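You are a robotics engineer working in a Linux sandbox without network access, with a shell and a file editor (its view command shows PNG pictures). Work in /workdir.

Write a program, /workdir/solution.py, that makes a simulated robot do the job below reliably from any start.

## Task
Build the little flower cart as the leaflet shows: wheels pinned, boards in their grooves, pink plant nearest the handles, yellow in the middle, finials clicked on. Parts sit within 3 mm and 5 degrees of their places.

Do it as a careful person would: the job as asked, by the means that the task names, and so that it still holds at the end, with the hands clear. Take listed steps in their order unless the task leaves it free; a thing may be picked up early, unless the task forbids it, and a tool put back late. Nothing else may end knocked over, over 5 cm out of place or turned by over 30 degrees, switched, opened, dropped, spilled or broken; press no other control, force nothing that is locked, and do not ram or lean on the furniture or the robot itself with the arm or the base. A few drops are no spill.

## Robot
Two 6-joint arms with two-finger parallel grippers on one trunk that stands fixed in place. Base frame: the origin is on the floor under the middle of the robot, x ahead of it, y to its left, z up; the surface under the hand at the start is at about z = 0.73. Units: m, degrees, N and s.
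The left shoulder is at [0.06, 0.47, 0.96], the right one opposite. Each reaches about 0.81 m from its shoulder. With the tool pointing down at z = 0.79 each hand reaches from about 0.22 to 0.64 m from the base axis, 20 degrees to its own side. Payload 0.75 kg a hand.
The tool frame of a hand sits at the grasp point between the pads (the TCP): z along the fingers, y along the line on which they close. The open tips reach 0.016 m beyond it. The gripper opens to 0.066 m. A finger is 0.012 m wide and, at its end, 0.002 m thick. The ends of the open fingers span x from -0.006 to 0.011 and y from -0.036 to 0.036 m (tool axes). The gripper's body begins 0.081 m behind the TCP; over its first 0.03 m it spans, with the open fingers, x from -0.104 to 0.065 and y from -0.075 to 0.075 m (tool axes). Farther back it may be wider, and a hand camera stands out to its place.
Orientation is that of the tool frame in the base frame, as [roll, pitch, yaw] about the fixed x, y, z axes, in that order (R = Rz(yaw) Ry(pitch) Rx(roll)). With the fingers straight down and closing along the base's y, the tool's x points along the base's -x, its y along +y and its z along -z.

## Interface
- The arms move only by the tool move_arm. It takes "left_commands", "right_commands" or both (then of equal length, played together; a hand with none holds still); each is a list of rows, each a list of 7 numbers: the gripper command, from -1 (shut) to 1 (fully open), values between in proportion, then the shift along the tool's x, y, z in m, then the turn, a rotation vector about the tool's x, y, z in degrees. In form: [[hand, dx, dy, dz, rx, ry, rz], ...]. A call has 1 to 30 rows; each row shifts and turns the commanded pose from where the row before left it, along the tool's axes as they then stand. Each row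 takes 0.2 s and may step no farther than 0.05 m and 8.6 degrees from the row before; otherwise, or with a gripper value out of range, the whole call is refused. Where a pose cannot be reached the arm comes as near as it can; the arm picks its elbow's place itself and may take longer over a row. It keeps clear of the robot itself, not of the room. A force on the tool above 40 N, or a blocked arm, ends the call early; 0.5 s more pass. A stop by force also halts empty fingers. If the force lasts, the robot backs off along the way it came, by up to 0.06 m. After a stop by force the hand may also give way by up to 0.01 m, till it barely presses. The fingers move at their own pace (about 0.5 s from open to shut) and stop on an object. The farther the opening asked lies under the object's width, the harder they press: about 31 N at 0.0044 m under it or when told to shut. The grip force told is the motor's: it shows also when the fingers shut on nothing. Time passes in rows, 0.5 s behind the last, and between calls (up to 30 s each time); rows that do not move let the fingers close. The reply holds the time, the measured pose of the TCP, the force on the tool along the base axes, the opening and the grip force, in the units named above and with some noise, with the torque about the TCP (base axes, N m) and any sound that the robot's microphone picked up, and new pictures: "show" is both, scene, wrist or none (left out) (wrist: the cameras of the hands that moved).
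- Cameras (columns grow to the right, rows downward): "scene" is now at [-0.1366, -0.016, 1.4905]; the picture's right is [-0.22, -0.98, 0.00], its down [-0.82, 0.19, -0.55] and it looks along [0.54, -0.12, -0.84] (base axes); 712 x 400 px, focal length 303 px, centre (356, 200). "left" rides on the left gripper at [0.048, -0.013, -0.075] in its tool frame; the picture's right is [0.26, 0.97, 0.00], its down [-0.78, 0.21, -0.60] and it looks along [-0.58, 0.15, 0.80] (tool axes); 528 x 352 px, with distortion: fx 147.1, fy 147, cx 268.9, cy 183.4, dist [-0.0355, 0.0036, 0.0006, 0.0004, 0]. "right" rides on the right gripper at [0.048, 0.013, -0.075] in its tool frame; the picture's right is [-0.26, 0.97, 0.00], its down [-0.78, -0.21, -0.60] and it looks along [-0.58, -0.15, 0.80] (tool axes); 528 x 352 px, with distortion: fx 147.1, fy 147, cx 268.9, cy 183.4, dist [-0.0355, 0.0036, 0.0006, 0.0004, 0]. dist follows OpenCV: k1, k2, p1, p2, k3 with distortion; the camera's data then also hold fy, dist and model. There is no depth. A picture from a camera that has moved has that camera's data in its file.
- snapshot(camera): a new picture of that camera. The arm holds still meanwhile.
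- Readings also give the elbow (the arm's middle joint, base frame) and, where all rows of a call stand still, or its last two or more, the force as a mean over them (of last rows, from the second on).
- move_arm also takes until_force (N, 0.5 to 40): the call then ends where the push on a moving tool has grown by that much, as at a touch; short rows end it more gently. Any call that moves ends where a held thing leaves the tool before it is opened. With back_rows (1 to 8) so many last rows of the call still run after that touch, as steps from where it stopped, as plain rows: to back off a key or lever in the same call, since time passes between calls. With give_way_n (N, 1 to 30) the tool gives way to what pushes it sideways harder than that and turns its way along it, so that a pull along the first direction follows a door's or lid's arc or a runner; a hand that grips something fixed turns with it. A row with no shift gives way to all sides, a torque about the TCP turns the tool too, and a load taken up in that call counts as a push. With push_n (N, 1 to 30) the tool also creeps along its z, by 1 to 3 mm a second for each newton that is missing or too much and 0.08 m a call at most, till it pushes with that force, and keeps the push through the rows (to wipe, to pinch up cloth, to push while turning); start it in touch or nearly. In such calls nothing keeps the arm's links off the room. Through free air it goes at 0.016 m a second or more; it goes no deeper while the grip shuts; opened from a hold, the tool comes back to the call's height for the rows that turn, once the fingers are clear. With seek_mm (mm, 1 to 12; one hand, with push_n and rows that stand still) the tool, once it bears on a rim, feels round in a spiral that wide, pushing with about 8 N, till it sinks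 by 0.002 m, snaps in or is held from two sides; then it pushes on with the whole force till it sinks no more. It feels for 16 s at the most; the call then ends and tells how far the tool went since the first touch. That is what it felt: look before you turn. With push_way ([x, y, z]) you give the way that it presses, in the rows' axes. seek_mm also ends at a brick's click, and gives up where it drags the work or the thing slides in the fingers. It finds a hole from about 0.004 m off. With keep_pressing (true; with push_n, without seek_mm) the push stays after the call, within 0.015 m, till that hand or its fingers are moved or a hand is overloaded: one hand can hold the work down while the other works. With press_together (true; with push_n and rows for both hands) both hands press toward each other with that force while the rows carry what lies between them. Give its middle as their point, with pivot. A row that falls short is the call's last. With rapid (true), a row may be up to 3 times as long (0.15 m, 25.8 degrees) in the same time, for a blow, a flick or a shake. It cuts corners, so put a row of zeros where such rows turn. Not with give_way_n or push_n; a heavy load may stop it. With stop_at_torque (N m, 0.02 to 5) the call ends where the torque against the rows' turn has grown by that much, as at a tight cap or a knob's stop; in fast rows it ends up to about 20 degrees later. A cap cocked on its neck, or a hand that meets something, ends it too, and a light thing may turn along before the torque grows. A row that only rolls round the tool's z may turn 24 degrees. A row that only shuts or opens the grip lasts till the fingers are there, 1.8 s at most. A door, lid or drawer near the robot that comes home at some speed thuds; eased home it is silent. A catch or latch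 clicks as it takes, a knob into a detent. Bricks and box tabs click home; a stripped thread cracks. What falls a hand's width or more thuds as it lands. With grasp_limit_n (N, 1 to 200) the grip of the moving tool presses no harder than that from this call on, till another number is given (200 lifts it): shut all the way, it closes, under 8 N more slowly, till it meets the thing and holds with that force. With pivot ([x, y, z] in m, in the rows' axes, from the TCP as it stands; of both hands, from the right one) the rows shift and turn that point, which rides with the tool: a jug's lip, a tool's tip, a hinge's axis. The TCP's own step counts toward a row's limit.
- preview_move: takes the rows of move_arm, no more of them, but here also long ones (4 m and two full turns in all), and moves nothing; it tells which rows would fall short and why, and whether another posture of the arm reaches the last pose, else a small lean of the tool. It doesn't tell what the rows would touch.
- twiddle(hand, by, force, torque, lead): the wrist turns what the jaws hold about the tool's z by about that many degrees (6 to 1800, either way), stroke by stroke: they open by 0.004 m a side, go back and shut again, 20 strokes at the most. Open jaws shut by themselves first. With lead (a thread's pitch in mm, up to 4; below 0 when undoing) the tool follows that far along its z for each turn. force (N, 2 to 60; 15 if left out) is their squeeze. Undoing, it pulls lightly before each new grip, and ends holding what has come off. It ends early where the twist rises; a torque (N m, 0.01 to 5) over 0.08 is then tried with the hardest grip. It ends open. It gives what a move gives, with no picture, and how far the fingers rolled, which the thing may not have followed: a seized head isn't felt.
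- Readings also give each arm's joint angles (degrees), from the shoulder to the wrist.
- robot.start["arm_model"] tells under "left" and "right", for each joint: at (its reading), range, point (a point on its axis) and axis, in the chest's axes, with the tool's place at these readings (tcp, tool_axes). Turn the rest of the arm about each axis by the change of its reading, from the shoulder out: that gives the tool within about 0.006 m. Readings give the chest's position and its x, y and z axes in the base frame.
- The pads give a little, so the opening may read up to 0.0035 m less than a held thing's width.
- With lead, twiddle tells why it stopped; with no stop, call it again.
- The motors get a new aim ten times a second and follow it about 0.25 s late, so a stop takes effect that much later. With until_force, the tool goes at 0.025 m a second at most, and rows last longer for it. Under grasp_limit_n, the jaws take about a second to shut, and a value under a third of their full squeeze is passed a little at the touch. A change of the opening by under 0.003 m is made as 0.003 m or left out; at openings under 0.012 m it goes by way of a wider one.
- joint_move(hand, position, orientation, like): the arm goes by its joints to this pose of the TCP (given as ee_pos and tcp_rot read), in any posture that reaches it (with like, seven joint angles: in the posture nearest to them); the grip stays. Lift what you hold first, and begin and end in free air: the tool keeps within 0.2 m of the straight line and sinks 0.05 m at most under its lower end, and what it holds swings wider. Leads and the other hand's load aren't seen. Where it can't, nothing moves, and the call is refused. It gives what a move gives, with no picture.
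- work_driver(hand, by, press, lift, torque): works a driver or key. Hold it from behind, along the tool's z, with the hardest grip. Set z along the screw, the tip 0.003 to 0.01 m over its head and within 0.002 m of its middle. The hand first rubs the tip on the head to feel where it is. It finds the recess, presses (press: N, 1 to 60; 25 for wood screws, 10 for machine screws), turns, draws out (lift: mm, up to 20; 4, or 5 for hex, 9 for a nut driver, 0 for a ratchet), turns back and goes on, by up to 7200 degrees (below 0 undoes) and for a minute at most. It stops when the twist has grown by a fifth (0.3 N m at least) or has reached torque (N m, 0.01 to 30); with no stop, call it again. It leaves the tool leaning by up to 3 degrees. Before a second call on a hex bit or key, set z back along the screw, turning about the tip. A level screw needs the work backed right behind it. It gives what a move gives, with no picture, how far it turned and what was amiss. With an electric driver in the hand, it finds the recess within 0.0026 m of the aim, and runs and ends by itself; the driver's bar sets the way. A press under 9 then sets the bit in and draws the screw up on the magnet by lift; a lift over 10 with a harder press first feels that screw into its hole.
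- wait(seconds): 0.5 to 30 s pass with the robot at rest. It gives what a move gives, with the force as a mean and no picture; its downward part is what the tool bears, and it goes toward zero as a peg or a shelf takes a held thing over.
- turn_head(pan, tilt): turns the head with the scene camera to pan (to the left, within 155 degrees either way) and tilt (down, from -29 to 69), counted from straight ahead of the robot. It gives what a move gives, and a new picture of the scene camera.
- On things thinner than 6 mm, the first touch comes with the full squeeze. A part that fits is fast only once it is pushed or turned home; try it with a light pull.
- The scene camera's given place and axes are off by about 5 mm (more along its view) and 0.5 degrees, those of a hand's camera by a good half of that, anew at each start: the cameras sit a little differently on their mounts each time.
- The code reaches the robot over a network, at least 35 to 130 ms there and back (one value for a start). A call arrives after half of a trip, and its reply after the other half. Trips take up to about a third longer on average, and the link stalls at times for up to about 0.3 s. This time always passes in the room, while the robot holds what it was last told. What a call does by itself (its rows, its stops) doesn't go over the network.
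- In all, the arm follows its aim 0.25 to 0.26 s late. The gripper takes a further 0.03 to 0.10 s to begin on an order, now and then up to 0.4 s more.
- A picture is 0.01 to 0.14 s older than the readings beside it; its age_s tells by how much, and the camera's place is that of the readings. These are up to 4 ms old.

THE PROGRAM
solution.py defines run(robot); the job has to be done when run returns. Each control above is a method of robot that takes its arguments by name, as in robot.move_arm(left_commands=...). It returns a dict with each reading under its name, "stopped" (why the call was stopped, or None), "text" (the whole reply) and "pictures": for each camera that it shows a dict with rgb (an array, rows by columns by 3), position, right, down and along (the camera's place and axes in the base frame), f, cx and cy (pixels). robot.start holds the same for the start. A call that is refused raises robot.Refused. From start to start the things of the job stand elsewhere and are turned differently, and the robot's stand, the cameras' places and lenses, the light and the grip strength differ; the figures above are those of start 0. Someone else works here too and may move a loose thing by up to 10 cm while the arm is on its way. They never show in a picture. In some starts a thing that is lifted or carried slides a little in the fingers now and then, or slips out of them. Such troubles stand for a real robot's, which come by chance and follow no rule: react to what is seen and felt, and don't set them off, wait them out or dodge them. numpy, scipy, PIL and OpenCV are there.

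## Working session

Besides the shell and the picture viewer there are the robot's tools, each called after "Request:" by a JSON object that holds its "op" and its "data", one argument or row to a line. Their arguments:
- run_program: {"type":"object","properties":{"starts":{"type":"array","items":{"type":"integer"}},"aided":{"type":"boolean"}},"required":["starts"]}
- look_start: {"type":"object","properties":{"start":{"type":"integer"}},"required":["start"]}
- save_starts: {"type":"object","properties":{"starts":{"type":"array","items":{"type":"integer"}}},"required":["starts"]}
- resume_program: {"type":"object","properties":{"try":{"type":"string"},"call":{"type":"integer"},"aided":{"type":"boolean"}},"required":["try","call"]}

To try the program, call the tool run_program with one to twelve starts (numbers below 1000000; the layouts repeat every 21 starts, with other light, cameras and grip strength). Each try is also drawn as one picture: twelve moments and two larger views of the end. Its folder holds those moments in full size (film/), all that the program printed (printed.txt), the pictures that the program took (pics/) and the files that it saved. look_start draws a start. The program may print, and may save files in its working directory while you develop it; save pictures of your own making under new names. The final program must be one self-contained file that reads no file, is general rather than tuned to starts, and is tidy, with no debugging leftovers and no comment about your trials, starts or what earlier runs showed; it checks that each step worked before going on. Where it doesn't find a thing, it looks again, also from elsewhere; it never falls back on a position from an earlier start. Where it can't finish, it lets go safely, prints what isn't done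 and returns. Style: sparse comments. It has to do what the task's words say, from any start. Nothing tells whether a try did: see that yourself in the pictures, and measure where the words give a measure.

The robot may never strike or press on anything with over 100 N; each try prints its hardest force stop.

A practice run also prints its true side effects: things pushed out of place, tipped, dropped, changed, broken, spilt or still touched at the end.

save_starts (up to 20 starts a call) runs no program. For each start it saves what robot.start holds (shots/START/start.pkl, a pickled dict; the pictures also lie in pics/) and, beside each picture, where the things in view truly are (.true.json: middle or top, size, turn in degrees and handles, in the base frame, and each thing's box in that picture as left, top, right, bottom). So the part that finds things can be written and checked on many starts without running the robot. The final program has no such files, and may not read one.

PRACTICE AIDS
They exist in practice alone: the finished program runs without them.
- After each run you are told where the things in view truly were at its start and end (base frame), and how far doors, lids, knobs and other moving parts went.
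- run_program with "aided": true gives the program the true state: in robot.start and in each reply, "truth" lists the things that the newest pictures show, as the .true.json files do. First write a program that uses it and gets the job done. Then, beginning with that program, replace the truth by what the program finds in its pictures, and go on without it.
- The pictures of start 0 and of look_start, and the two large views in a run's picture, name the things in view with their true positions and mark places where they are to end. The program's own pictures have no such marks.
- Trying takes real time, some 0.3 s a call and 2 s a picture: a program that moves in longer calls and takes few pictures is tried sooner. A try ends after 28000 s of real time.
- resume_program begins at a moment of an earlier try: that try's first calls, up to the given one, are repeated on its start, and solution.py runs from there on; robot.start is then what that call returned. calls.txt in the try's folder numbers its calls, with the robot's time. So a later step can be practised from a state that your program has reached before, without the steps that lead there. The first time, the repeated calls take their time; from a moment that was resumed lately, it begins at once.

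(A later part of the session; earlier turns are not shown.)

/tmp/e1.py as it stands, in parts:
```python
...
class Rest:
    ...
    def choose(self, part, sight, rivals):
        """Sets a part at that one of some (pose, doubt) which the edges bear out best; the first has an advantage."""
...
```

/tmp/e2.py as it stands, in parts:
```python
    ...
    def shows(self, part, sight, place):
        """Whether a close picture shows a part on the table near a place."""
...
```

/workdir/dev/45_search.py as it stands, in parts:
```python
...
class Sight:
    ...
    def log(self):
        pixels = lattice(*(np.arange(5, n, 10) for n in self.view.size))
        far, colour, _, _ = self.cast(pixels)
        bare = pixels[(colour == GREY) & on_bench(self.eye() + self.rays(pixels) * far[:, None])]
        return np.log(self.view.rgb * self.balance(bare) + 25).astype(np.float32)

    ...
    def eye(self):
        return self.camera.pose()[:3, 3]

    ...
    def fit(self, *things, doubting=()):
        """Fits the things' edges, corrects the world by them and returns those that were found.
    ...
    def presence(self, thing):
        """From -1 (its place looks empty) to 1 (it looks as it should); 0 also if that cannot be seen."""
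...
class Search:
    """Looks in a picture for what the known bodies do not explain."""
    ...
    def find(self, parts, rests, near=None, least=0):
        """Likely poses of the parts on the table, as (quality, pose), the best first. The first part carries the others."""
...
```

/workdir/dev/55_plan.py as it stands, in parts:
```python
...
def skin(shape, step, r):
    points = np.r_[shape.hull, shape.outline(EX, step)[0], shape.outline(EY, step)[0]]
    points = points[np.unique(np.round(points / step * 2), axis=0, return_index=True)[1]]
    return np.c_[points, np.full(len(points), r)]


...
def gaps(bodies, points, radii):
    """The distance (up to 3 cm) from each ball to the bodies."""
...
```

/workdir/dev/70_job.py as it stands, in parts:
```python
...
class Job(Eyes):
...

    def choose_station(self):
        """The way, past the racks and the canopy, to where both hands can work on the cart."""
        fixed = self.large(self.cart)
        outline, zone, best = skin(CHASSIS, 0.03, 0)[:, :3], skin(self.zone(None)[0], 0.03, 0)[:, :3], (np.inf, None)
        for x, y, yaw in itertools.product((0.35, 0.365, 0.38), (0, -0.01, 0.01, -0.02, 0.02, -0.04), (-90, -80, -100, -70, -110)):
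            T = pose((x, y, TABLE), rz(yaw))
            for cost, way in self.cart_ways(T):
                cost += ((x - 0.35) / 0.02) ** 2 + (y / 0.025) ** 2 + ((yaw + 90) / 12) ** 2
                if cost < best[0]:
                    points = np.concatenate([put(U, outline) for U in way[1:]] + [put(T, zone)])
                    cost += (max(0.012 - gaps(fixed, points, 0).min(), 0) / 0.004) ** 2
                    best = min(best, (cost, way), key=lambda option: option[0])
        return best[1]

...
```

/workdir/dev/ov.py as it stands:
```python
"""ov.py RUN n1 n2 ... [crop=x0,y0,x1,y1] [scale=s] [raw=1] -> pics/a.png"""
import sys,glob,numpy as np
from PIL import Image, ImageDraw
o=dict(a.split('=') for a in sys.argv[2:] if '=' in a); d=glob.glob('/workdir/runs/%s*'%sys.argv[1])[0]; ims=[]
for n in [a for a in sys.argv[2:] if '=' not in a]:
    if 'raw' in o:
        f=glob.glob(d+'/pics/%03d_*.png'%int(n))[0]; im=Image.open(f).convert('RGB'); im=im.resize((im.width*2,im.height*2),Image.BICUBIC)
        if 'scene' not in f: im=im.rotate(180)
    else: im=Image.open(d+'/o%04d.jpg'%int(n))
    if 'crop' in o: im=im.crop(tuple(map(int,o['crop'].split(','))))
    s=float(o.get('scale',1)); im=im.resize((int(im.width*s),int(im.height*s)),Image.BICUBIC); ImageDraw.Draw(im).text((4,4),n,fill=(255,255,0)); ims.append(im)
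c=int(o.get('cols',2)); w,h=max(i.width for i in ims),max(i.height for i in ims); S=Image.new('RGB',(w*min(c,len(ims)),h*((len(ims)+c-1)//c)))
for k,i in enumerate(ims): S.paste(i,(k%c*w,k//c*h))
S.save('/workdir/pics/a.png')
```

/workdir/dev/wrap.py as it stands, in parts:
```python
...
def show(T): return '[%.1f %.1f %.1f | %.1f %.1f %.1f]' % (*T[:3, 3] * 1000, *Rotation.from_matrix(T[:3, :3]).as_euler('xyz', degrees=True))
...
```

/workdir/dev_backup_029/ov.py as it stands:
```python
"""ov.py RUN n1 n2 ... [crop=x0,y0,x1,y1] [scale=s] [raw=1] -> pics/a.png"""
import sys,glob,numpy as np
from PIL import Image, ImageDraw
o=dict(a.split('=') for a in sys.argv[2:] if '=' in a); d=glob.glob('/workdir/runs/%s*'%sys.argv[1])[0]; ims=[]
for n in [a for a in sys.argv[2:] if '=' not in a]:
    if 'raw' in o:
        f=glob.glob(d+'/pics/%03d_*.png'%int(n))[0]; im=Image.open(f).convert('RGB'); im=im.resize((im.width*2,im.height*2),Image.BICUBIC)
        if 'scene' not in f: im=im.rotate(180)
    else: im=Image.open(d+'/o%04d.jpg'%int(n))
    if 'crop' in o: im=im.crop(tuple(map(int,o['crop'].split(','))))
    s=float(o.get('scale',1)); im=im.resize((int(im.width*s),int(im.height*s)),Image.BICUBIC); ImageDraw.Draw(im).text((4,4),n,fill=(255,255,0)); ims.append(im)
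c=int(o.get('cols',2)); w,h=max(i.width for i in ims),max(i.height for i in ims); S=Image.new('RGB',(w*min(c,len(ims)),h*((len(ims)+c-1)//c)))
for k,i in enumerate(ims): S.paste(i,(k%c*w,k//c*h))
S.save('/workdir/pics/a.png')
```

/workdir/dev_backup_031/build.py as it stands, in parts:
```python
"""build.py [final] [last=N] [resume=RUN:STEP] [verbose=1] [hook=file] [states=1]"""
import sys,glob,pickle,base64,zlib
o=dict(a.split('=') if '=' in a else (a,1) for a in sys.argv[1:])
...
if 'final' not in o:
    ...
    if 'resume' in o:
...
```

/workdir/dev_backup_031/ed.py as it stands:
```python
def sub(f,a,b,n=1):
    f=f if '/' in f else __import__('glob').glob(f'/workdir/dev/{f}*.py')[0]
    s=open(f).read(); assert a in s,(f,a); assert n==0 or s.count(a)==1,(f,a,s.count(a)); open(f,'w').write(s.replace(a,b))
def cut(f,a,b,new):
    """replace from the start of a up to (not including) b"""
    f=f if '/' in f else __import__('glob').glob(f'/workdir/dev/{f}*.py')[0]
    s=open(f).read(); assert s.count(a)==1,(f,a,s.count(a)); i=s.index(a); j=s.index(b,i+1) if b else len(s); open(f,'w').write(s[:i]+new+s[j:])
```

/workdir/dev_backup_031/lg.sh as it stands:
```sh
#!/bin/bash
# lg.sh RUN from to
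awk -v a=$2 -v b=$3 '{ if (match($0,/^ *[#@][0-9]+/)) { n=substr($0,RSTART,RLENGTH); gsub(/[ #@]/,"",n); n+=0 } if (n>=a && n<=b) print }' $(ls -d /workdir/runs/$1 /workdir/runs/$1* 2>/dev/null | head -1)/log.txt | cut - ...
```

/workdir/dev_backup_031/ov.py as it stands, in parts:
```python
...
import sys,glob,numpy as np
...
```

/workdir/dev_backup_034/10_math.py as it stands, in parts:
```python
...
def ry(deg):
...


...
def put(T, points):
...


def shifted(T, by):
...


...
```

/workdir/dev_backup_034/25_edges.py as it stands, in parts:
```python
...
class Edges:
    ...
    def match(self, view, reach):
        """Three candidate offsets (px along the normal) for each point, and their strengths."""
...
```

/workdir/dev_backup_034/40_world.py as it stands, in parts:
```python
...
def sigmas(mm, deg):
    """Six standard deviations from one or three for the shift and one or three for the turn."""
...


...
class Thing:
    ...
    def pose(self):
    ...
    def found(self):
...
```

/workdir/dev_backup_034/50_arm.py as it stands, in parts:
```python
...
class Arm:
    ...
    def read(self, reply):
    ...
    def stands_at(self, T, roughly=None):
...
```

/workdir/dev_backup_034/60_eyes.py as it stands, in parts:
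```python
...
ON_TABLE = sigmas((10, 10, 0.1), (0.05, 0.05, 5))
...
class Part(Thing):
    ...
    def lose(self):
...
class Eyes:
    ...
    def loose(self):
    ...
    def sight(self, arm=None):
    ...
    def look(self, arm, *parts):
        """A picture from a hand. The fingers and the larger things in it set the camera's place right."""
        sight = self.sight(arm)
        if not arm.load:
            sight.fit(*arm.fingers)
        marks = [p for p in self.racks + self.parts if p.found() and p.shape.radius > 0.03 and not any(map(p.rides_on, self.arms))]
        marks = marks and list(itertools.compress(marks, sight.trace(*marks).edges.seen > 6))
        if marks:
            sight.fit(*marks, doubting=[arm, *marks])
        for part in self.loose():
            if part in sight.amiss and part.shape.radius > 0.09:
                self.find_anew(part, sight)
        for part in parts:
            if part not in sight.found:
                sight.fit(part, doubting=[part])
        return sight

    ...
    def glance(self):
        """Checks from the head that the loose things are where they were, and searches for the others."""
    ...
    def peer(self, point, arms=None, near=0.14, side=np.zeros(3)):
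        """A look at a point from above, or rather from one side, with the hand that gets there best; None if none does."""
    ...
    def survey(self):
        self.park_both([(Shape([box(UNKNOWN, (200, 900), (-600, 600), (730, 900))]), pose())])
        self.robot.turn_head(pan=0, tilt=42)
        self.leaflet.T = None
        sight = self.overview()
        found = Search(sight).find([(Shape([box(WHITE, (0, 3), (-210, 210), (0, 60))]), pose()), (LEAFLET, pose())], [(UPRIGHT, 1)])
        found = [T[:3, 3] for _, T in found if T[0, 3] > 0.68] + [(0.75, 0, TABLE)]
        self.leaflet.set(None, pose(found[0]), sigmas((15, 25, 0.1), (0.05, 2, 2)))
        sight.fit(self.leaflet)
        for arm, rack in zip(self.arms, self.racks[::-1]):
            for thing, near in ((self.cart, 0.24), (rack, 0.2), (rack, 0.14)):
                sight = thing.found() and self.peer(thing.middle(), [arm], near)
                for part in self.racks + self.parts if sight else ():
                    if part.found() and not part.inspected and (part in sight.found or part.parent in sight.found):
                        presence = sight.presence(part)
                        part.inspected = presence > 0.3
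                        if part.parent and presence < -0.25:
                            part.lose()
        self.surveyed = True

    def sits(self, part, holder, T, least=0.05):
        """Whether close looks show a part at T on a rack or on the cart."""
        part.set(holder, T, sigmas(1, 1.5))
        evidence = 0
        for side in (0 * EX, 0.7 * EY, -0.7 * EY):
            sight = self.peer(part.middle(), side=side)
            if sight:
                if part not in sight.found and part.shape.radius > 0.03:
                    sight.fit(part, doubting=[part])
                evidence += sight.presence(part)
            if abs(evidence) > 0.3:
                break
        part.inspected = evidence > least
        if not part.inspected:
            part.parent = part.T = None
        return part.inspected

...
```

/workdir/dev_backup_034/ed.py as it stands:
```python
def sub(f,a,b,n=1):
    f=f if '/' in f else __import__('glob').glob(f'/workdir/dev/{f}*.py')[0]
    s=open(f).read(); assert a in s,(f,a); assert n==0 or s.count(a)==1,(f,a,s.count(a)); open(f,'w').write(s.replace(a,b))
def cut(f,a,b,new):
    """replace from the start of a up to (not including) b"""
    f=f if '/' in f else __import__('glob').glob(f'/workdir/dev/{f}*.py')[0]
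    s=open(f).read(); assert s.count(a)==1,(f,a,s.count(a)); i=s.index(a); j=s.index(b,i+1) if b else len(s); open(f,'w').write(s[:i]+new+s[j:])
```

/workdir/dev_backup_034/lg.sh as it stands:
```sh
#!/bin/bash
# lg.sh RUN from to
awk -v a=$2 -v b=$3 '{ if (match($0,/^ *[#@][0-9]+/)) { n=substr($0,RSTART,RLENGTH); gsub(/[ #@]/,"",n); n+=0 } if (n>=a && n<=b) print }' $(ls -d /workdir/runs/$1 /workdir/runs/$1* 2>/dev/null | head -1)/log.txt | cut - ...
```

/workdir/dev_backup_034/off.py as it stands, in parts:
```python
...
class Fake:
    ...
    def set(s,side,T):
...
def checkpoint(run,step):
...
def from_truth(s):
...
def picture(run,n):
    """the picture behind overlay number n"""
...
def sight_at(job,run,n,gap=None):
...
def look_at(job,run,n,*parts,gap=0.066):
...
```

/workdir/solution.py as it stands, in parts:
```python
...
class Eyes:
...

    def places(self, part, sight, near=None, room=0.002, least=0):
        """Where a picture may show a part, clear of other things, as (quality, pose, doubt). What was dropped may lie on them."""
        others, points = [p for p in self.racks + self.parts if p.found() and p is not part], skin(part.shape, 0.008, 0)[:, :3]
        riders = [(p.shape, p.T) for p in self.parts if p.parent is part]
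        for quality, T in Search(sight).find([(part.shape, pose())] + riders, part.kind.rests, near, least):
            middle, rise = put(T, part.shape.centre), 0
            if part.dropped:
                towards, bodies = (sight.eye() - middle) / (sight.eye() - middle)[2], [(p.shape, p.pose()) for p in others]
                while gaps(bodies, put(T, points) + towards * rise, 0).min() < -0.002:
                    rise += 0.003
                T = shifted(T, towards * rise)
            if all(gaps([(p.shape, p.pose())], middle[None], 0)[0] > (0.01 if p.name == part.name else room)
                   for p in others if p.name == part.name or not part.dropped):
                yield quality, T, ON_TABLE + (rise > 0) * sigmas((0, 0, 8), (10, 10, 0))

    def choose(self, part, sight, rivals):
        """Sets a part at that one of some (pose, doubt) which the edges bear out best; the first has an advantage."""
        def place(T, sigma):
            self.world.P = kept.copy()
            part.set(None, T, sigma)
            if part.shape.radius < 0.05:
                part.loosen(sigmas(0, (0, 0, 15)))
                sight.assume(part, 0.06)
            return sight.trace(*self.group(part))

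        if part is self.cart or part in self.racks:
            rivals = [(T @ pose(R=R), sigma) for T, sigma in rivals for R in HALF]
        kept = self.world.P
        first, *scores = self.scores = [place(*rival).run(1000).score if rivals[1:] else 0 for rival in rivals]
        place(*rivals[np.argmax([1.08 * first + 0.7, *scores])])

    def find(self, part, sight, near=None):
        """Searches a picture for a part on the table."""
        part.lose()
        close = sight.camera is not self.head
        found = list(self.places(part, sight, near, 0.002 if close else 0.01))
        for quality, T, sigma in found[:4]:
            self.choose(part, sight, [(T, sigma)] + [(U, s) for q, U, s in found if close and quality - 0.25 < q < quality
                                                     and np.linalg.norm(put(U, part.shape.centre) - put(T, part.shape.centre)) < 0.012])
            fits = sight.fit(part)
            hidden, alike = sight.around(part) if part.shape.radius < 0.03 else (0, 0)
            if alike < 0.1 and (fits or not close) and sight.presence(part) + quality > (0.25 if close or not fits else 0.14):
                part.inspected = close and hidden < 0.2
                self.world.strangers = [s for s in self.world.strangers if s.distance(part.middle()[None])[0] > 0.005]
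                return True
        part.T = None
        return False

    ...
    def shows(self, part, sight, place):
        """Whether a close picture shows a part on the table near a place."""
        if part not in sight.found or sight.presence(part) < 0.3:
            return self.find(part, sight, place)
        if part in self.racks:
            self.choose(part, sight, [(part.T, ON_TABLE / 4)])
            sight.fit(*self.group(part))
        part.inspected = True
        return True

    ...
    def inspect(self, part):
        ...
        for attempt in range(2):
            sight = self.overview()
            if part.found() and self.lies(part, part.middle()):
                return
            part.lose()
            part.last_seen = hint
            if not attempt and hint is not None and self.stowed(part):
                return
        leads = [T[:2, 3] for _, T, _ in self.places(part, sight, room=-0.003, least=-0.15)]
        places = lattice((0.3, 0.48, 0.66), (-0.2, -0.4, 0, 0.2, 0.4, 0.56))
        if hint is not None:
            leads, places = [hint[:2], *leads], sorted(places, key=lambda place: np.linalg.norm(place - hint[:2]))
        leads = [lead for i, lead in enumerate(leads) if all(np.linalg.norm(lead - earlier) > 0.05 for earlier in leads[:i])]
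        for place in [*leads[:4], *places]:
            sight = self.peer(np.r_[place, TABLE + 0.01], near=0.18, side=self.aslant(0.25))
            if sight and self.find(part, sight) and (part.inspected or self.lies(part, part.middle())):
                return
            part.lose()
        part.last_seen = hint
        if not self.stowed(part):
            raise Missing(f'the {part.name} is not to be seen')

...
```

View /workdir/pics/a.png

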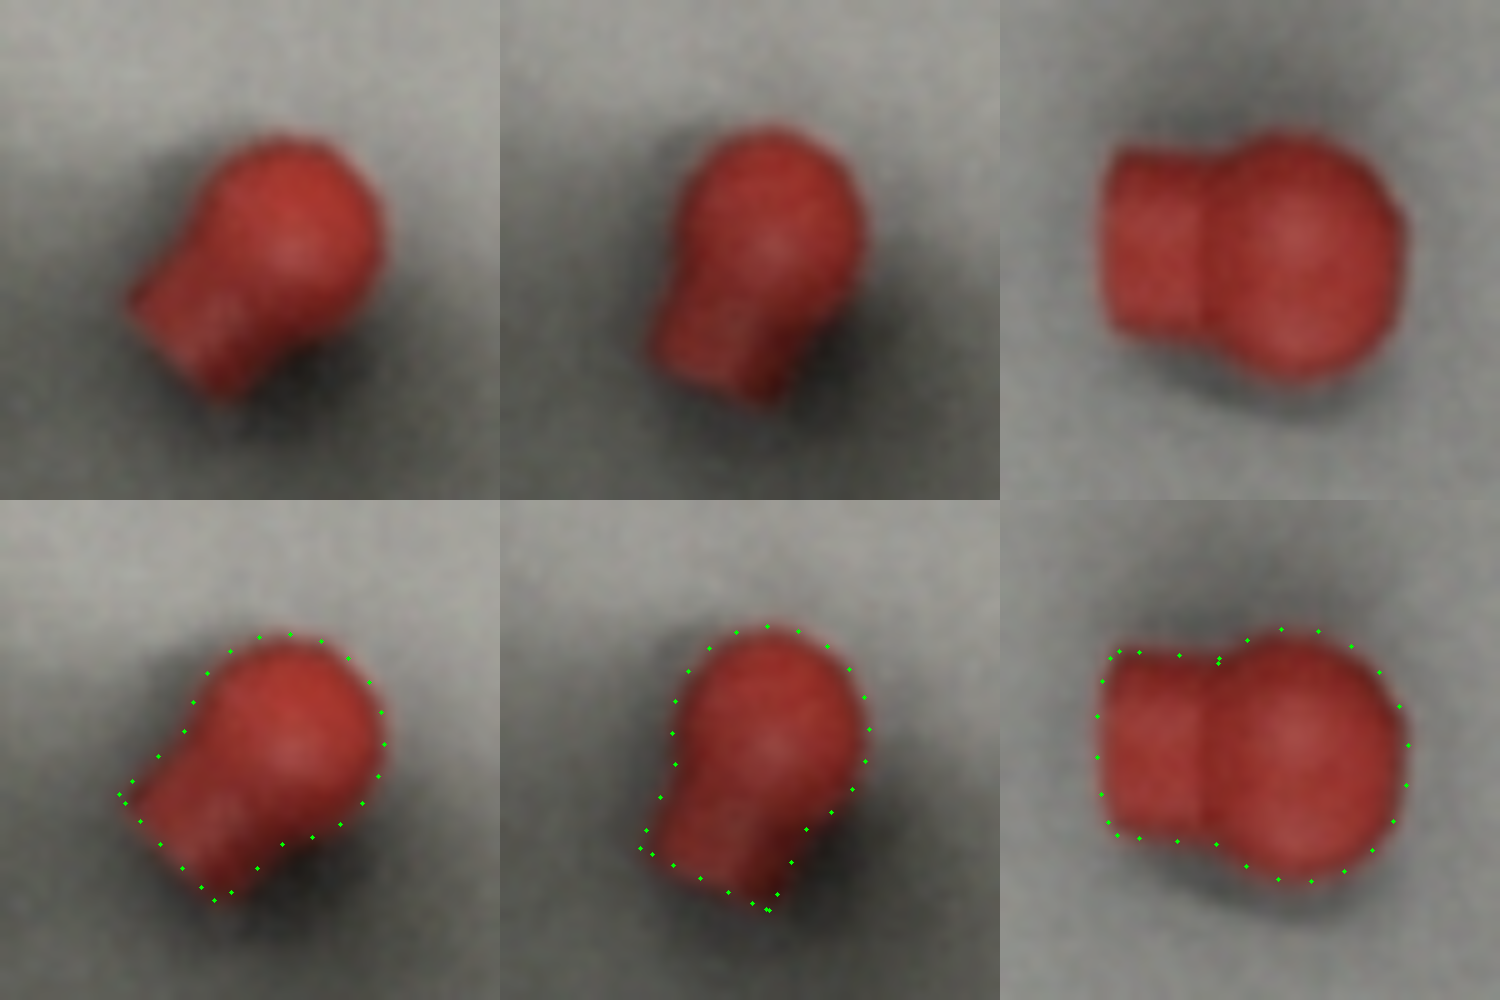

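```bash
cd /workdir && cat > /tmp/e3.py <<'EOF'
exec(open('/workdir/dev/ed.py').read())
cut('60',"    def places(self, part, sight,","    def choose",'''    def places(self, part, sight, near=None, room=0.002, least=0):
        """Where a picture may show a part, clear of other things, as (quality, middle, [(pose, doubt), ...]).

        What was dropped may lie on another thing.
        """
        others, points = [p for p in self.racks + self.parts if p.found() and p is not part], skin(part.shape, 0.008, 0)[:, :3]
        riders, places = [(p.shape, p.T) for p in self.parts if p.parent is part], []
        for quality, T in Search(sight).find([(part.shape, pose())] + riders, part.kind.rests, near, least):
            middle, rise = put(T, part.shape.centre), 0
            if part.dropped:
                towards, bodies = (sight.eye() - middle) / (sight.eye() - middle)[2], [(p.shape, p.pose()) for p in others]
                while gaps(bodies, put(T, points) + towards * rise, 0).min() < -0.002:
                    rise += 0.003
                T = shifted(T, towards * rise)
            if all(gaps([(p.shape, p.pose())], middle[None], 0)[0] > (0.01 if p.name == part.name else room)
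                   for p in others if p.name == part.name or not part.dropped):
                if all(np.linalg.norm(place[1] - middle) > 0.012 for place in places):
                    places.append((quality, middle, []))
                best, _, rivals = min(places, key=lambda place: np.linalg.norm(place[1] - middle))
                if not rivals or quality > best - 0.25 and sight.camera is not self.head:
                    rivals.append((T, ON_TABLE + (rise > 0) * sigmas((0, 0, 8), (10, 10, 0))))
        return places

''')
cut('60',"        found = list(self.places(part, sight, near, 0.002","            fits = sight.fit(part)","""        for quality, _, rivals in self.places(part, sight, near, 0.002 if close else 0.01)[:3]:
            self.choose(part, sight, rivals[:4])
""")
sub('60',"[T[:2, 3] for _, T, _ in self.places(part, sight, room=-0.003, least=-0.15)]","[middle[:2] for _, middle, _ in self.places(part, sight, room=-0.003, least=-0.15)]")
sub('60',"""        leads = [lead for i, lead in enumerate(leads) if all(np.linalg.norm(lead - earlier) > 0.05 for earlier in leads[:i])]
        for place in [*leads[:4], *places]:""","""        for place in [*leads[:5], *places]:""")
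EOF
python /tmp/e3.py && python dev/build.py && dev/lg.sh 034_start48 0 75 260; dev/lg.sh 034_start40 0 75 260
```

```text
#0 0s STEP 0 cpu 0
#10 22s TRUTH side board [412.,352.,755.] -127.0
#10 22s TRUTH cart wheel [645.,-195.,782.] -73.0
#10 22s TRUTH canopy pole [676.,-301.,813.] -73.0
#10 22s TRUTH ball finial [559.,-89.,739.] 37.0
#10 22s find wheel rack [631.0 -249.4 730.0 | -0.0 -0.0 -72.6]
#10 22s find board rack [407.7 348.6 730.0 | 0.0 0.0 53.8]
#10 22s find canopy [644.8 172.3 730.0 | 0.0 0.0 93.1]
#10 22s find chassis [433.1 48.4 730.0 | -0.0 -0.0 -89.7]
#10 22s find pink plant [417.4 -120.6 730.0 | -0.0 0.0 -0.0]
#10 22s find yellow plant [377.1 -384.9 730.0 | -0.0 -0.0 0.0]
#10 22s find purple plant [258.7 -163.9 730.0 | -0.0 -0.0 -0.0]
#10 22s find finial [559.8 -92.4 738.6 | 0.0 81.0 -143.3]
#10 22s find finial [643.8 483.4 738.6 | 0.0 81.0 -166.9]
  @10 scene: wheelR 0.90/73~1.3 ; (wheel 0.74) boardR 0.90/74~1.7 ; (board 0.54) canopy 0.94/262~4.4 ; (canopy 0.60) chassi 0.88/222~2.0 ; (chassi 0.57) pink 0.85/16~0.8 ; (pink 0.66) yellow 0.81/16~0.3 ; (yellow 0.54) purple 0.82/16~0.5 ; (purple 0.55) finial
  @15 left: f0.97 wheelR 0.87/61~24.5 boardR 0.84/107~17.7 canopy 0.94/310~21.3 chassi 0.73/466~12.1 wheel 0.62/45~21.9 !wheel 0.34/27~23.7 !side 0.41/39~16.8 side 0.91/59~17.0 tail 0.64/46~17.6 ; (wheel 0.79) (board 0.64) (canopy 0.58) (chassi 0.53) (wheel 0.
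  @20 left: f1.00 {no 0.61>0.63} boardR 0.70/129~3.3 canopy 1.00/29~3.8 chassi 0.51/87~3.3 !side 0.30/123~3.5 side 0.73/116~3.4 tail 0.90/33~3.4 ; (side -0.04)
  @24 left: f0.97 {no 0.55>0.59} boardR 0.63/161~0.7 canopy 0.83/12~0.5 !chassi 0.19/27~0.4 !side 0.40/180~0.6 side 0.64/132~0.5 tail 0.63/75~0.7 ; (side -0.17)
  @31 right: f0.98 wheelR 0.99/52~6.8 canopy 0.98/221~7.2 chassi 0.74/465~5.0 pink 0.59/19~4.7 yellow 0.93/17~5.0 wheel 0.67/33~6.2 pole 1.00/7~6.8 ; (pink 0.62) (yellow 0.53) (pole 0.45)
  @36 right: f0.96 wheelR 0.80/104~3.1 yellow 0.82/40~4.4 wheel 0.48/103~2.7 pole 0.71/79~3.3 wheel 0.62/123~2.8 pole 0.83/65~3.2 ;
  @41 right: f0.98 {no 0.65>0.67} wheelR 0.88/85~0.7 wheel 0.43/121~0.6 pole 0.83/72~0.6 wheel 0.56/112~0.7 ;
#41 95s STEP 1 cpu 17
  @45 scene: (wheel 0.73) (board 0.57) (canopy 0.64) (chassi 0.60) (pink 0.65) (yellow 0.54) (purple 0.55) (finial 0.26) (finial 0.16)
#45 107s TAKE pink plant right cost 0.4 g2 skew 0 [417.7 -119.1 730.0 | -0.0 0.0 -0.0] tilt 15 15
#52 120s TRUTH pink potted plant [319.,-91.,766.] 134.0
  @52 right: f0.89 wheelR 0.96/57~1.1 canopy 0.93/162~1.7 chassi 0.92/115~1.5 !pink 0.00/68~1.3 wheel 0.95/5~1.1 pole 0.61/23~1.1 ; {no 0.00>0.01} !pink 0.00/67~0.0 ; (pink -0.80)
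#52 120s RECOVER the pink plant is not where it was
#58 133s find pink plant [321.7 -93.7 730.0 | -0.0 0.0 0.0]
  @58 scene: (wheel 0.73) (board 0.57) (canopy 0.63) (chassi 0.59) (pink -0.95) (yellow 0.53) (purple 0.56) (finial 0.24) (finial 0.17) pink 0.75/16~1.0 ; (pink 0.64)
  @59 scene: (wheel 0.73) (board 0.57) (canopy 0.64) (chassi 0.60) (pink 0.64) (yellow 0.53) (purple 0.56) (finial 0.24) (finial 0.16)
  @64 left: f0.92 pink 0.86/38~1.4 yellow 0.86/23~2.9 purple 0.67/60~2.3 ; (pink 0.65)
#64 149s TAKE pink plant right cost 0.5 g2 skew 0 [321.2 -93.3 730.0 | -0.0 0.0 -0.0] tilt 15 15
  @73 right: f0.99 wheelR 0.88/43~0.7 boardR 0.87/37~1.0 canopy 0.95/74~0.8 chassi 0.76/228~0.6 pink 0.89/68~1.2 !purple 0.40/23~0.7 wheel 0.69/11~0.5 wheel 0.64/9~0.7 !side 0.03/7~0.9 side 0.76/14~1.0 !tail 0.40/8~1.1 ; (pink 0.59)
#0 0s STEP 0 cpu 0
#9 18s TRUTH side board [472.,359.,755.] -99.0
#9 18s TRUTH cart wheel [608.,-214.,782.] -93.0
#9 18s TRUTH canopy pole [601.,-324.,813.] -93.0
#9 18s find wheel rack [581.8 -260.4 730.0 | -0.0 0.0 -94.2]
#9 18s find board rack [482.2 359.1 730.0 | -0.0 0.0 -99.7]
#9 18s find canopy [678.7 182.7 730.0 | -0.0 -0.0 89.5]
#9 18s find chassis [435.0 91.6 730.0 | 0.0 -0.0 32.6]
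#9 18s find pink plant [347.0 -250.3 730.0 | -0.0 0.0 -0.0]
#9 18s find yellow plant [350.1 -314.4 730.0 | 0.0 0.0 0.0]
#9 18s find purple plant [384.5 -157.6 730.0 | -0.0 0.0 0.0]
#9 18s find finial [730.9 380.9 738.6 | 0.0 81.0 177.8]
#9 18s find finial [712.9 425.5 738.6 | 0.0 81.0 -67.4]
#14 41s TRUTH linch pin [696.,-262.,736.] -40.0
  @9 scene: wheelR 0.99/65~0.9 ; (wheel 0.69) boardR 0.94/93~1.6 ; (board 0.57) canopy 0.91/225~2.3 ; (canopy 0.69) chassi 0.85/208~2.2 ; (chassi 0.68) pink 0.87/17~0.3 ; (pink 0.69) yellow 0.83/19~0.5 ; (yellow 0.53) purple 0.89/17~0.5 ; (purple 0.58) finial 
  @14 left: f0.98 wheelR 0.88/58~23.6 boardR 0.98/60~21.0 canopy 0.96/296~21.2 chassi 0.73/407~16.5 !wheel 0.51/39~20.3 !wheel 0.52/51~22.4 side 0.86/32~20.1 ; (wheel 0.78) (board 0.58) (canopy 0.63) (chassi 0.49) (wheel 0.64) (pole 0.00) (linch 0.00) (wheel 0
  @19 left: f0.99 boardR 0.56/270~0.5 canopy 0.96/111~0.6 chassi 0.67/132~0.8 side 0.66/123~0.4 tail 0.67/53~0.6 ; (tail 0.45)
  @23 left: f0.98 {no 0.59>0.60} boardR 0.53/354~0.2 canopy 0.73/34~0.2 !chassi 0.24/16~0.1 side 0.57/116~0.3 tail 0.94/70~0.2 ;
  @30 right: f0.99 wheelR 0.97/85~20.7 canopy 0.96/235~29.5 chassi 0.77/445~20.5 pink 0.86/21~21.1 yellow 0.81/10~21.3 purple 0.84/22~20.3 wheel 0.62/48~17.8 !pole 0.51/19~19.4 wheel 0.70/51~19.2 pole 0.86/20~20.2 ; (pink 0.62) (yellow 0.40) (purple 0.58) (pol
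  @35 right: f0.95 wheelR 0.95/144~3.0 wheel 0.76/63~2.8 pole 0.68/87~2.9 wheel 0.61/54~2.9 pole 0.88/47~2.9 ;
  @39 right: f0.94 wheelR 0.93/246~0.3 canopy 0.89/22~0.9 chassi 0.77/16~0.8 wheel 0.49/122~0.3 pole 0.97/67~0.3 wheel 0.67/108~0.4 pole 0.91/64~0.4 ;
#39 88s STEP 1 cpu 16
#43 100s find linch pin [583.8 -123.2 746.5 | 180.0 -0.0 0.0]
#43 100s find linch pin False
#43 100s find side board False
  @43 scene: (wheel 0.68) (board 0.49) (canopy 0.69) (chassi 0.67) (pink 0.69) (yellow 0.52) (purple 0.58) (finial 0.29) (finial 0.17) linch 0.48/15~3.2 ; (linch 0.18)
#43 100s TAKE purple plant right cost 0.5 g2 skew 0 [386.8 -157.3 730.0 | -0.0 0.0 0.0] tilt 15 15
  @50 right: f1.00 wheelR 0.86/99~1.4 boardR 0.51/21~1.4 canopy 0.94/142~1.7 chassi 0.82/204~1.2 pink 0.64/10~0.9 purple 0.80/70~1.0 wheel 0.50/63~1.2 wheel 0.61/37~1.4 side 0.87/11~1.3 ; (purple 0.56)
#59 123s gap 44.6
  @55 right: f0.99 wheelR 0.85/88~0.3 boardR 0.71/12~0.4 canopy 0.94/133~0.4 chassi 0.86/222~0.2 purple 0.70/73~0.2 !wheel 0.36/78~0.2 !wheel 0.37/28~0.3 side 0.61/8~0.4 ; (purple 0.51)
  @69 right: wheelR 0.94/83~1.3 !chassi 0.28/9~1.3 pink 0.51/14~0.8 yellow 0.88/7~1.0 wheel 0.67/38~1.1 pole 0.41/28~1.3 wheel 0.54/23~1.2 pole 0.79/17~1.4 ; purple 0.75/100~0.5 ;
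```

```bash
cd /workdir && grep -n "@14 " runs/034_start40*/log.txt | head -1 | cut -c200-700; grep -n "side board" runs/034_start40*/log.txt | cut -c1-200 | head -20; python dev/ov.py 034_start40 14 19 scale=0.7
```

```text
63) (chassi 0.49) (wheel 0.64) (pole 0.00) (linch 0.00) (wheel 0.57) (pole 0.00) (linch -0.49) (side 0.51) (side -0.32) (tail 0.00)
2:#9 18s TRUTH side board [472.,359.,755.] -99.0
25:#43 100s find side board False
40:#101 192s find side board False
43:#102 192s find side board False
60:#217 324s find side board False
82:#274 379s find side board False
110:#350 474s find side board False
143:#474 687s find side board False
167:#548 776s find side board False
174:#586 841s find side board False
176:#587 841s find side board False
204:#708 1011s find side board False
237:#811 1136s find side board False
239:#816 1149s find side board False
242:#821 1160s SITS side board True
243:#821 1160s TAKE side board left cost 0.2 g0 skew 0 [432.7 366.9 755.5 | -0.3 0.2 -99.4] tilt 0 0
272:#928 1275s RELEASED side board [[-0.,0.1,0.2],[-0.,0.3,0.]] [0.0 -41.8 75.1 | -0.1 0.1 0.1]
275:#929 1275s TAKE side board left cost 0.3 g0 skew 0 [482.4 358.1 754.9 | -0.6 0.2 -99.3] tilt 1 0
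307:#1031 1400s RELEASED side board [[-0.1,-0.,-0.],[-0.1,0.1,0.1]] [-0.1 42.0 75.1 | 0.0 -0.0 0.0]
```

View /workdir/pics/a.png

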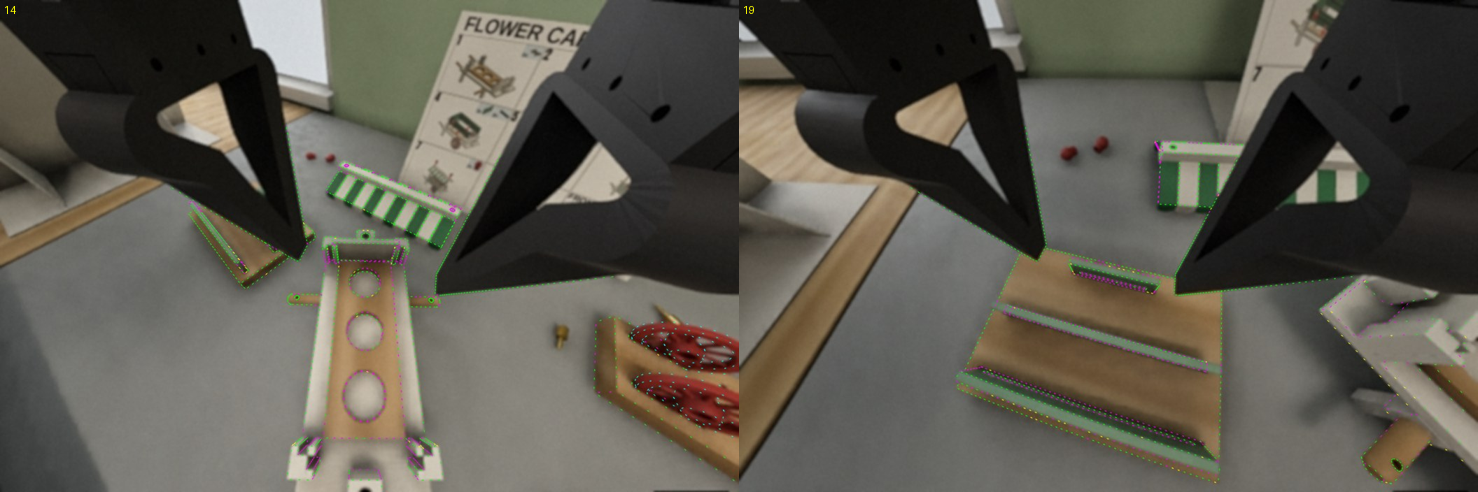

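```bash
cd /workdir && cat > /tmp/e4.py <<'EOF'
exec(open('/workdir/dev/ed.py').read())
cut('60',"        for arm, rack in zip(self.arms, self.racks[::-1]):","        for part in self.loose():\n            with",'''        evidence = collections.Counter()
        for arm, rack in zip(self.arms, self.racks[::-1]):
            for thing, near in ((self.cart, 0.24), (rack, 0.2), (rack, 0.14)):
                sight = thing.found() and self.peer(thing.middle(), [arm], near)
                if sight and thing is rack:
                    self.shows(rack, sight, rack.middle())
                for part in self.racks + self.parts if sight else ():
                    if part.found() and (part in sight.found or part.parent in sight.found):
                        evidence[part] += sight.presence(part)
        for part, seen in evidence.items():
            part.inspected = seen > 0.3 and part.found()
            if part.parent and seen < -0.25:
                part.lose()
''')
EOF
python /tmp/e4.py && python dev/build.py && cat > /tmp/sv.py <<'EOF'
"""replay the survey pictures of recorded runs through the present code"""
exec(open('/workdir/dev/off.py').read()); import io
for run in sys.argv[1:]:
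    L=open(glob.glob(f'/workdir/runs/{run}*')[0]+'/log.txt').read().split('\n'); ns=[]
    for l in L:
        if 'STEP 1' in l: break
        m=re.match(r'  @(\d+) (\w+):',l)
        if m: ns.append((int(m[1]),m[2]))
    job=checkpoint(run,0); LOGF=io.StringIO()
    for a in job.arms: a.stands_at(pose(a.shoulder*(1,1.17,1)+(0.24,0,0.09),ry(180)))
    job.leaflet.T=None
    v=picture(run,ns[0][0]); job.head.set(None,v.told,sigmas(5,0.5)); s=sight_at(job,run,ns[0][0]); job.sight=lambda arm=None: s
    job.glance(); print(run,[x for x in s.lines if x[0]=='<'], show(job.racks[1].T) if job.racks[1].found() else None)
    for i,(n,cam) in enumerate(ns[1:7]):
        for a in job.arms: a.stands_at(pose(a.shoulder*(1,1.17,1)+(0.24,0,0.09),ry(180)))
        s=look_at(job,run,n); rack=job.racks[cam=='left']
        if i%3:
            s.lines=[]; r=job.shows(rack,s,rack.middle()); print('   ',n,r,' '.join(s.lines)[:200])
EOF
OMP_NUM_THREADS=1 python /tmp/sv.py 034_start48 034_start40 034_start24 034_start31 > /tmp/s0.txt 2>&1 & OMP_NUM_THREADS=1 python /tmp/sv.py 034_start35 034_start38 034_start21 034_start43 > /tmp/s1.txt 2>&1; wait; cat /tmp/s0.txt /tmp/s1.txt
```

```text
034_start48 ['<wheel [31.2, 19.3]>', '<board [44.8, 52.1]>', '<chassi [53.8, 48.9]>'] [408.5 348.1 730.0 | -0.0 -0.0 -126.3]
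    20 True (board 0.71) <board [70.9, 61.0]> boardR 0.88/147~0.3 side 0.88/61~0.4 side 0.76/116~0.3 tail 0.70/54~0.3 ;
    24 True (board 0.73) <board [92.8, 72.3]> boardR 0.80/161~0.2 side 0.67/105~0.2 side 0.61/132~0.2 tail 0.83/84~0.2 ;
    36 True (wheel 0.77) <wheel [83.0, 16.3]> wheelR 0.79/102~0.0 wheel 0.52/103~0.1 pole 0.70/79~0.0 wheel 0.62/124~0.0 pole 0.87/65~0.1 ;
    41 True (wheel 0.62) <wheel [68.5, 14.3]> wheelR 0.88/86~0.0 !wheel 0.45/123~0.1 pole 0.84/72~0.1 wheel 0.58/113~0.1 !pole 0.00/0~0.0 ;
034_start40 ['<wheel [40.8, 20.2]>', '<board [54.2, 42.5]>', '<chassi [52.0, 42.3]>'] [481.4 358.8 730.0 | -0.0 -0.0 -99.7]
    19 True (board 0.74) <board [71.8, 53.2]> boardR 0.75/193~0.0 side 0.61/123~0.1 side 0.89/65~0.1 tail 0.69/53~0.1 ;
    23 True (board 0.72) <board [119.1, 99.0]> boardR 0.84/208~0.2 side 0.57/117~0.1 side 0.81/205~0.3 tail 0.94/70~0.2 ;
    35 True (wheel 0.80) <wheel [69.0, 23.2]> wheelR 0.97/123~0.0 wheel 0.76/64~0.1 pole 0.68/87~0.1 wheel 0.59/54~0.0 pole 0.88/47~0.0 ;
    39 True (wheel 0.80) <wheel [138.0, 49.9]> wheelR 0.94/232~0.0 wheel 0.50/122~0.0 pole 0.97/67~0.0 wheel 0.69/108~0.1 pole 0.91/64~0.0 ;
034_start24 ['<wheel [30.7, 15.4]>', '<board [29.6, 22.6]>', '<chassi [41.8, 33.3]>'] [400.6 331.9 730.0 | -0.0 -0.0 -81.8]
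    20 True (board 0.72) <board [74.8, 58.1]> boardR 0.74/175~0.2 side 0.66/87~0.2 side 0.86/96~0.2 tail 0.92/41~0.2 ;
    24 True (board 0.73) <board [112.7, 78.8]> boardR 0.71/192~0.1 side 0.72/101~0.2 side 0.84/171~0.1 tail 0.68/69~0.1 ;
    35 True (wheel 0.76) <wheel [97.7, 22.0]> wheelR 0.96/105~0.1 wheel 0.58/77~0.1 pole 0.77/79~0.2 wheel 0.64/86~0.0 pole 0.83/74~0.2 ;
    40 True (wheel 0.76) <wheel [130.9, 23.5]> wheelR 0.86/154~0.0 wheel 0.67/131~0.1 pole 0.98/76~0.0 wheel 0.58/157~0.0 pole 0.92/42~0.0 ;
034_start31 ['<wheel [30.7, 15.4]>', '<board [32.7, 26.7]>', '<chassi [37.3, 32.3]>'] [552.4 303.2 730.0 | 0.0 -0.0 -86.3]
    18 True (board 0.71) <board [83.2, 65.0]> boardR 0.69/180~0.2 side 0.81/90~0.2 side 0.84/117~0.2 tail 0.88/41~0.1 ;
    22 True (board 0.59) <board [94.9, 73.0]> boardR 0.87/151~0.1 side 0.50/79~0.1 side 0.68/138~0.1 tail 0.80/86~0.1 ;
    34 True (wheel 0.78) <wheel [62.2, 19.9]> wheelR 0.93/103~0.1 wheel 0.77/45~0.1 pole 0.79/27~0.1 wheel 0.61/76~0.1 pole 0.84/84~0.2 ;
    38 True (wheel 0.73) <wheel [81.3, 22.4]> wheelR 0.90/124~0.0 wheel 0.54/117~0.1 pole 0.98/60~0.0 wheel 0.70/82~0.0 !pole 0.00/1~0.1 ;
034_start35 ['<wheel [39.1, 19.6]>', '<board [56.0, 45.0]>', '<chassi [79.1, 70.8]>'] [492.5 322.6 730.0 | 0.0 0.0 -107.4]
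    18 True (board 0.72) <board [67.2, 52.7]> boardR 0.66/174~0.1 side 0.79/90~0.1 side 0.77/98~0.1 tail 0.89/41~0.1 ;
    23 True (board 0.56) <board [106.1, 81.9]> boardR 0.62/225~0.1 side 0.51/96~0.2 side 0.74/174~0.2 tail 0.75/93~0.2 ;
    37 True (wheel 0.81) <wheel [31.0, 14.9]> wheelR 0.77/91~0.1 wheel 0.52/67~0.1 pole 0.47/3~0.1 wheel 0.64/49~0.1 pole 0.82/18~0.1 ;
    41 True (wheel 0.81) <wheel [117.4, 35.2]> wheelR 0.83/230~0.1 wheel 0.46/120~0.1 pole 0.91/67~0.1 wheel 0.62/108~0.0 pole 0.93/66~0.0 ;
034_start38 ['<wheel [38.2, 26.4]>', '<board [32.7, 25.8]>', '<chassi [42.1, 36.1]>'] [403.5 289.9 730.0 | 0.0 -0.0 -75.2]
    18 True (board 0.79) <board [94.1, 69.5]> boardR 0.82/178~0.1 side 0.57/112~0.1 side 0.87/118~0.1 tail 0.65/52~0.1 ;
    22 True (board 0.81) <board [124.2, 81.3]> boardR 0.73/204~0.1 side 0.69/116~0.1 side 0.63/174~0.1 tail 0.73/70~0.2 ;
    35 True (wheel 0.77) <wheel [64.8, 14.7]> wheelR 0.97/92~0.1 !wheel 0.00/0~0.1 pole 0.94/50~0.1 wheel 0.57/82~0.1 pole 0.81/80~0.2 ;
    39 True (wheel 0.69) <wheel [70.3, 18.9]> wheelR 0.91/103~0.1 wheel 0.57/121~0.1 pole 0.78/65~0.1 wheel 0.89/64~0.1 !pole 0.00/0~0.1 ;
034_start21 ['<wheel [34.5, 21.8]>', '<board [28.7, 22.7]>', '<chassi [42.1, 36.4]>'] [474.5 313.0 730.0 | 0.0 -0.0 -86.3]
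    19 True (board 0.71) <board [79.6, 61.1]> boardR 0.71/175~0.1 side 0.70/91~0.1 side 0.87/118~0.1 tail 0.55/55~0.1 ;
    23 True (board 0.56) <board [85.6, 64.6]> boardR 0.77/152~0.1 side 0.49/79~0.2 side 0.80/140~0.1 tail 0.65/85~0.1 ;
    35 True (wheel 0.76) <wheel [74.6, 21.7]> wheelR 0.99/123~0.1 wheel 0.54/82~0.1 pole 0.71/87~0.2 wheel 0.56/74~0.1 pole 0.90/20~0.1 ;
    39 True (wheel 0.74) <wheel [158.2, 51.9]> wheelR 0.96/231~0.0 wheel 0.59/125~0.1 pole 0.99/73~0.1 wheel 0.63/121~0.1 pole 0.90/67~0.1 ;
034_start43 ['<wheel [39.2, 22.3]>', '<board [33.9, 27.1]>', '<chassi [83.7, 77.1]>'] [527.9 283.4 730.0 | 0.0 -0.0 -87.7]
    18 True (board 0.72) <board [83.7, 62.9]> boardR 0.70/177~0.2 side 0.67/93~0.2 side 0.87/118~0.2 tail 0.61/55~0.1 ;
    23 True <board [106.5, 67.6]> boardR 0.58/161~1.8 ; (board 0.39)
    37 True (wheel 0.62) <wheel [66.0, 22.6]> wheelR 0.94/106~0.1 wheel 0.58/80~0.1 !pole 0.48/2~0.1 wheel 0.85/58~0.1 pole 0.88/78~0.0 ;
    41 True (wheel 0.69) <wheel [45.0, 17.1]> wheelR 0.95/85~0.1 wheel 0.72/39~0.3 !pole 1.00/1~0.2 wheel 0.58/73~0.2 pole 0.92/35~0.3 ;
```

```bash
cd /workdir && cat > /tmp/e5.py <<'EOF'
exec(open('/workdir/dev/ed.py').read())
sub('60',"""                if sight and thing is rack:
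                    self.shows(rack, sight, rack.middle())
""","""                if sight:
                    self.shows(thing, sight, thing.middle())
""")
sub('60',"        if part in self.racks:\n            self.choose","        if part in (self.cart, *self.racks):\n            self.choose")
sub('60',"        if part is self.cart or part in self.racks:\n","        if part in (self.cart, *self.racks):\n")
sub('/tmp/sv.py',"""        if i%3:
            s.lines=[]; r=job.shows(rack""","""        if i%3==0:
            rack=job.cart; s.lines=[]; r=job.shows(rack""")
EOF
python /tmp/e5.py && python dev/build.py; OMP_NUM_THREADS=1 python /tmp/sv.py 034_start48 034_start40 034_start43 034_start35 034_start28 | grep -v '^0' > /tmp/s0.txt 2>&1 & cat dev/dryall.py; OMP_NUM_THREADS=1 timeout 500 python dev/dryall.py 3 6 13 > /tmp/s1.txt 2>&1; wait; cat /tmp/s0.txt /tmp/s1.txt
```

```text
exec(open('/workdir/dev/off.py').read())
import io,warnings; warnings.simplefilter('ignore')
dry(); V='-v' in sys.argv
for s in [int(a) for a in sys.argv[1:] if a.isdigit()]:
    job=from_truth(s); LOGF=io.StringIO(); t0=time.time(); err=''; cpu=[]
    while True:
        words,step=next(job.undone(),(0,None))
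        if not step: break
        t=time.time()
        try: step()
        except Trouble as e: err='FAILED %s: %s'%(words,e); break
        cpu.append(round(time.time()-t))
    L=LOGF.getvalue().split('\n'); takes=[]
    for l in L:
        m=re.search(r'TAKE (.*) (left|right) cost (\S+) g\d+ skew (\S+) .* tilt (\d+) (\d+)',l)
        if m: takes.append('%s:%s%s'%(m[1][:2],m[2][0],m[3]))
        if 'TUG' in l: takes.append(l[l.index('TUG'):])
        m=re.search(r'watch (\d) (\d+)',l)
        if m: takes[-1]+='' if m[1]=='2' else '!'
    print(s,err,'calls',SPY.n,'cpu',max(cpu),' '.join(takes),flush=True)
    if V: print('\n'.join(l for l in L if 'measure' not in l and 'touch' not in l))
    15 True (chassi 0.53) <chassi [93.8, 72.0]> chassi 0.75/467~0.1 ;
    31 True (chassi 0.54) <chassi [96.6, 83.6]> chassi 0.73/465~0.1 ;
    14 True (chassi 0.49) <chassi [73.2, 54.7]> chassi 0.73/408~0.1 ;
    30 True (chassi 0.59) <chassi [104.0, 82.6]> chassi 0.79/445~0.3 ;
    14 True (chassi 0.41) <chassi [90.9, 68.5]> chassi 0.78/454~0.5 ;
    31 True (chassi 0.20) <chassi [71.8, 54.7]> chassi 0.77/369~3.1 ; (chassi 0.21)
    14 True (chassi 0.60) <chassi [92.1, 68.7]> chassi 0.68/476~0.1 ;
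    31 True (chassi 0.33) <chassi [64.4, 45.8]> chassi 0.72/356~0.1 ;
    14 True (chassi 0.57) <chassi [102.4, 76.1]> chassi 0.82/449~0.9 ;
    30 True (chassi 0.38) <chassi [98.9, 78.5]> chassi 0.85/382~0.2 ;
3 FAILED fitting a wheel: no hand can get at the wheel calls 100 cpu 2 ch:l0.1 ch:r0.3
6  calls 1258 cpu 6 pi:r0.4 pu:r0.5 ch:l0.2 wh:r0.4 wh:r1.7 li:r0.4 li:r3.4 ta:l0.7 si:l0.2 si:l0.2 pi:r0.4 ye:r0.5 pu:r0.3 po:r0.8 po:r0.2 ca:l1.8 fi:r1.9 fi:l0.5 fi:l1.7
13  calls 1290 cpu 42 pi:r0.5 fi:l0.0 ch:l0.6 wh:r0.2 wh:r0.2 li:r0.9 li:r0.7 li:r4.8 ta:l0.7 si:l0.2 si:l0.2 pi:r0.5 ye:r0.4 pu:r0.3 po:r0.9 po:r0.0 ca:l3.1 fi:l1.8 fi:l0.1 fi:l1.7
```

```bash
cd /workdir && OMP_NUM_THREADS=1 timeout 500 python dev/dryall.py 3 -v | cut -c1-200 | tail -12; cat > /tmp/x.py <<'EOF'
exec(open('/workdir/dev/off.py').read())
j=from_truth(3); print(j.info); print([ (p.name,show(p.pose())) for p in j.loose() if p.found()])
EOF
python /tmp/x.py; grep -m3 "find wheel rack" runs/034_start24*/log.txt; grep -m12 "TAKE\|TUG" runs/034_start24*/log.txt
```

```text
3 FAILED fitting a wheel: no hand can get at the wheel calls 100 cpu 2 ch:l0.1 ch:r0.3
#0 0s STEP 1 cpu 0
#0 0s TAKE chassis left cost 0.1 g7 skew 0 [366.5 81.7 730.0 | 0.0 0.0 80.0] tilt 0 0
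#15 19s gap 17.0
#49 47s TAKE chassis right cost 0.3 g2 skew 0 [364.2 70.4 730.0 | 0.0 0.0 -7.9] tilt 15 15
#67 79s gap 17.0
#100 106s STEP 2 cpu 2

W [650.2 -112.5 730.0 | 0.0 0.0 -91.0] lying 2 finials 2 []
[('wheel rack', '[650.2 -112.5 730.0 | 0.0 0.0 -91.0]'), ('board rack', '[395.5 337.0 730.0 | 0.0 0.0 -82.0]'), ('canopy', '[591.0 260.0 730.0 | 0.0 0.0 -104.0]'), ('chassis', '[366.5 81.7 730.0 | 0.0 0.0 80.0]'), ('pink plant', '[474.0 -136.0 730.0 | 0.0 0.0 13.0]'), ('yellow plant', '[386.0 -362.0 730.0 | 0.0 0.0 -170.0]'), ('purple plant', '[443.0 -217.0 730.0 | 0.0 0.0 -78.0]'), ('finial', '[506.0 491.0 739.0 | -0.0 81.0 -37.0]'), ('finial', '[523.0 -13.0 739.0 | -0.0 81.0 -74.0]'), ('linch pin', '[562.8 -174.5 736.0 | 98.0 90.0 0.0]'), ('linch pin', '[513.5 -280.0 736.0 | 179.0 90.0 0.0]')]
#10 21s find wheel rack [653.6 -119.3 730.0 | 0.0 0.0 -92.2]
#44 111s TAKE pink plant right cost 0.4 g2 skew 0 [470.4 -134.7 730.0 | 0.0 -0.0 -0.1] tilt 15 15
#87 159s TAKE chassis left cost 0.1 g7 skew 0 [363.1 83.6 730.0 | 0.0 -0.0 79.6] tilt 0 0
#138 213s TAKE chassis right cost 0.3 g2 skew 0 [360.9 73.4 730.0 | 0.0 -0.0 -8.3] tilt 15 15
#156 258s TAKE chassis left cost 0.5 g21 skew 0 [455.5 86.9 730.0 | -0.0 -0.0 -8.3] tilt 0 0
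#224 322s TAKE wheel right cost 2.5 g4 skew -14 [615.6 -65.1 781.8 | 90.5 0.0 -91.5] tilt 25 10
#316 440s TAKE wheel rack right cost 4.3 g325 skew 22 [648.5 -112.9 730.0 | 0.0 0.0 -94.4] tilt 26 26
#349 470s TAKE wheel right cost 1.1 g2 skew -8 [598.2 -119.3 781.9 | 90.6 0.0 -94.2] tilt 13 0
```

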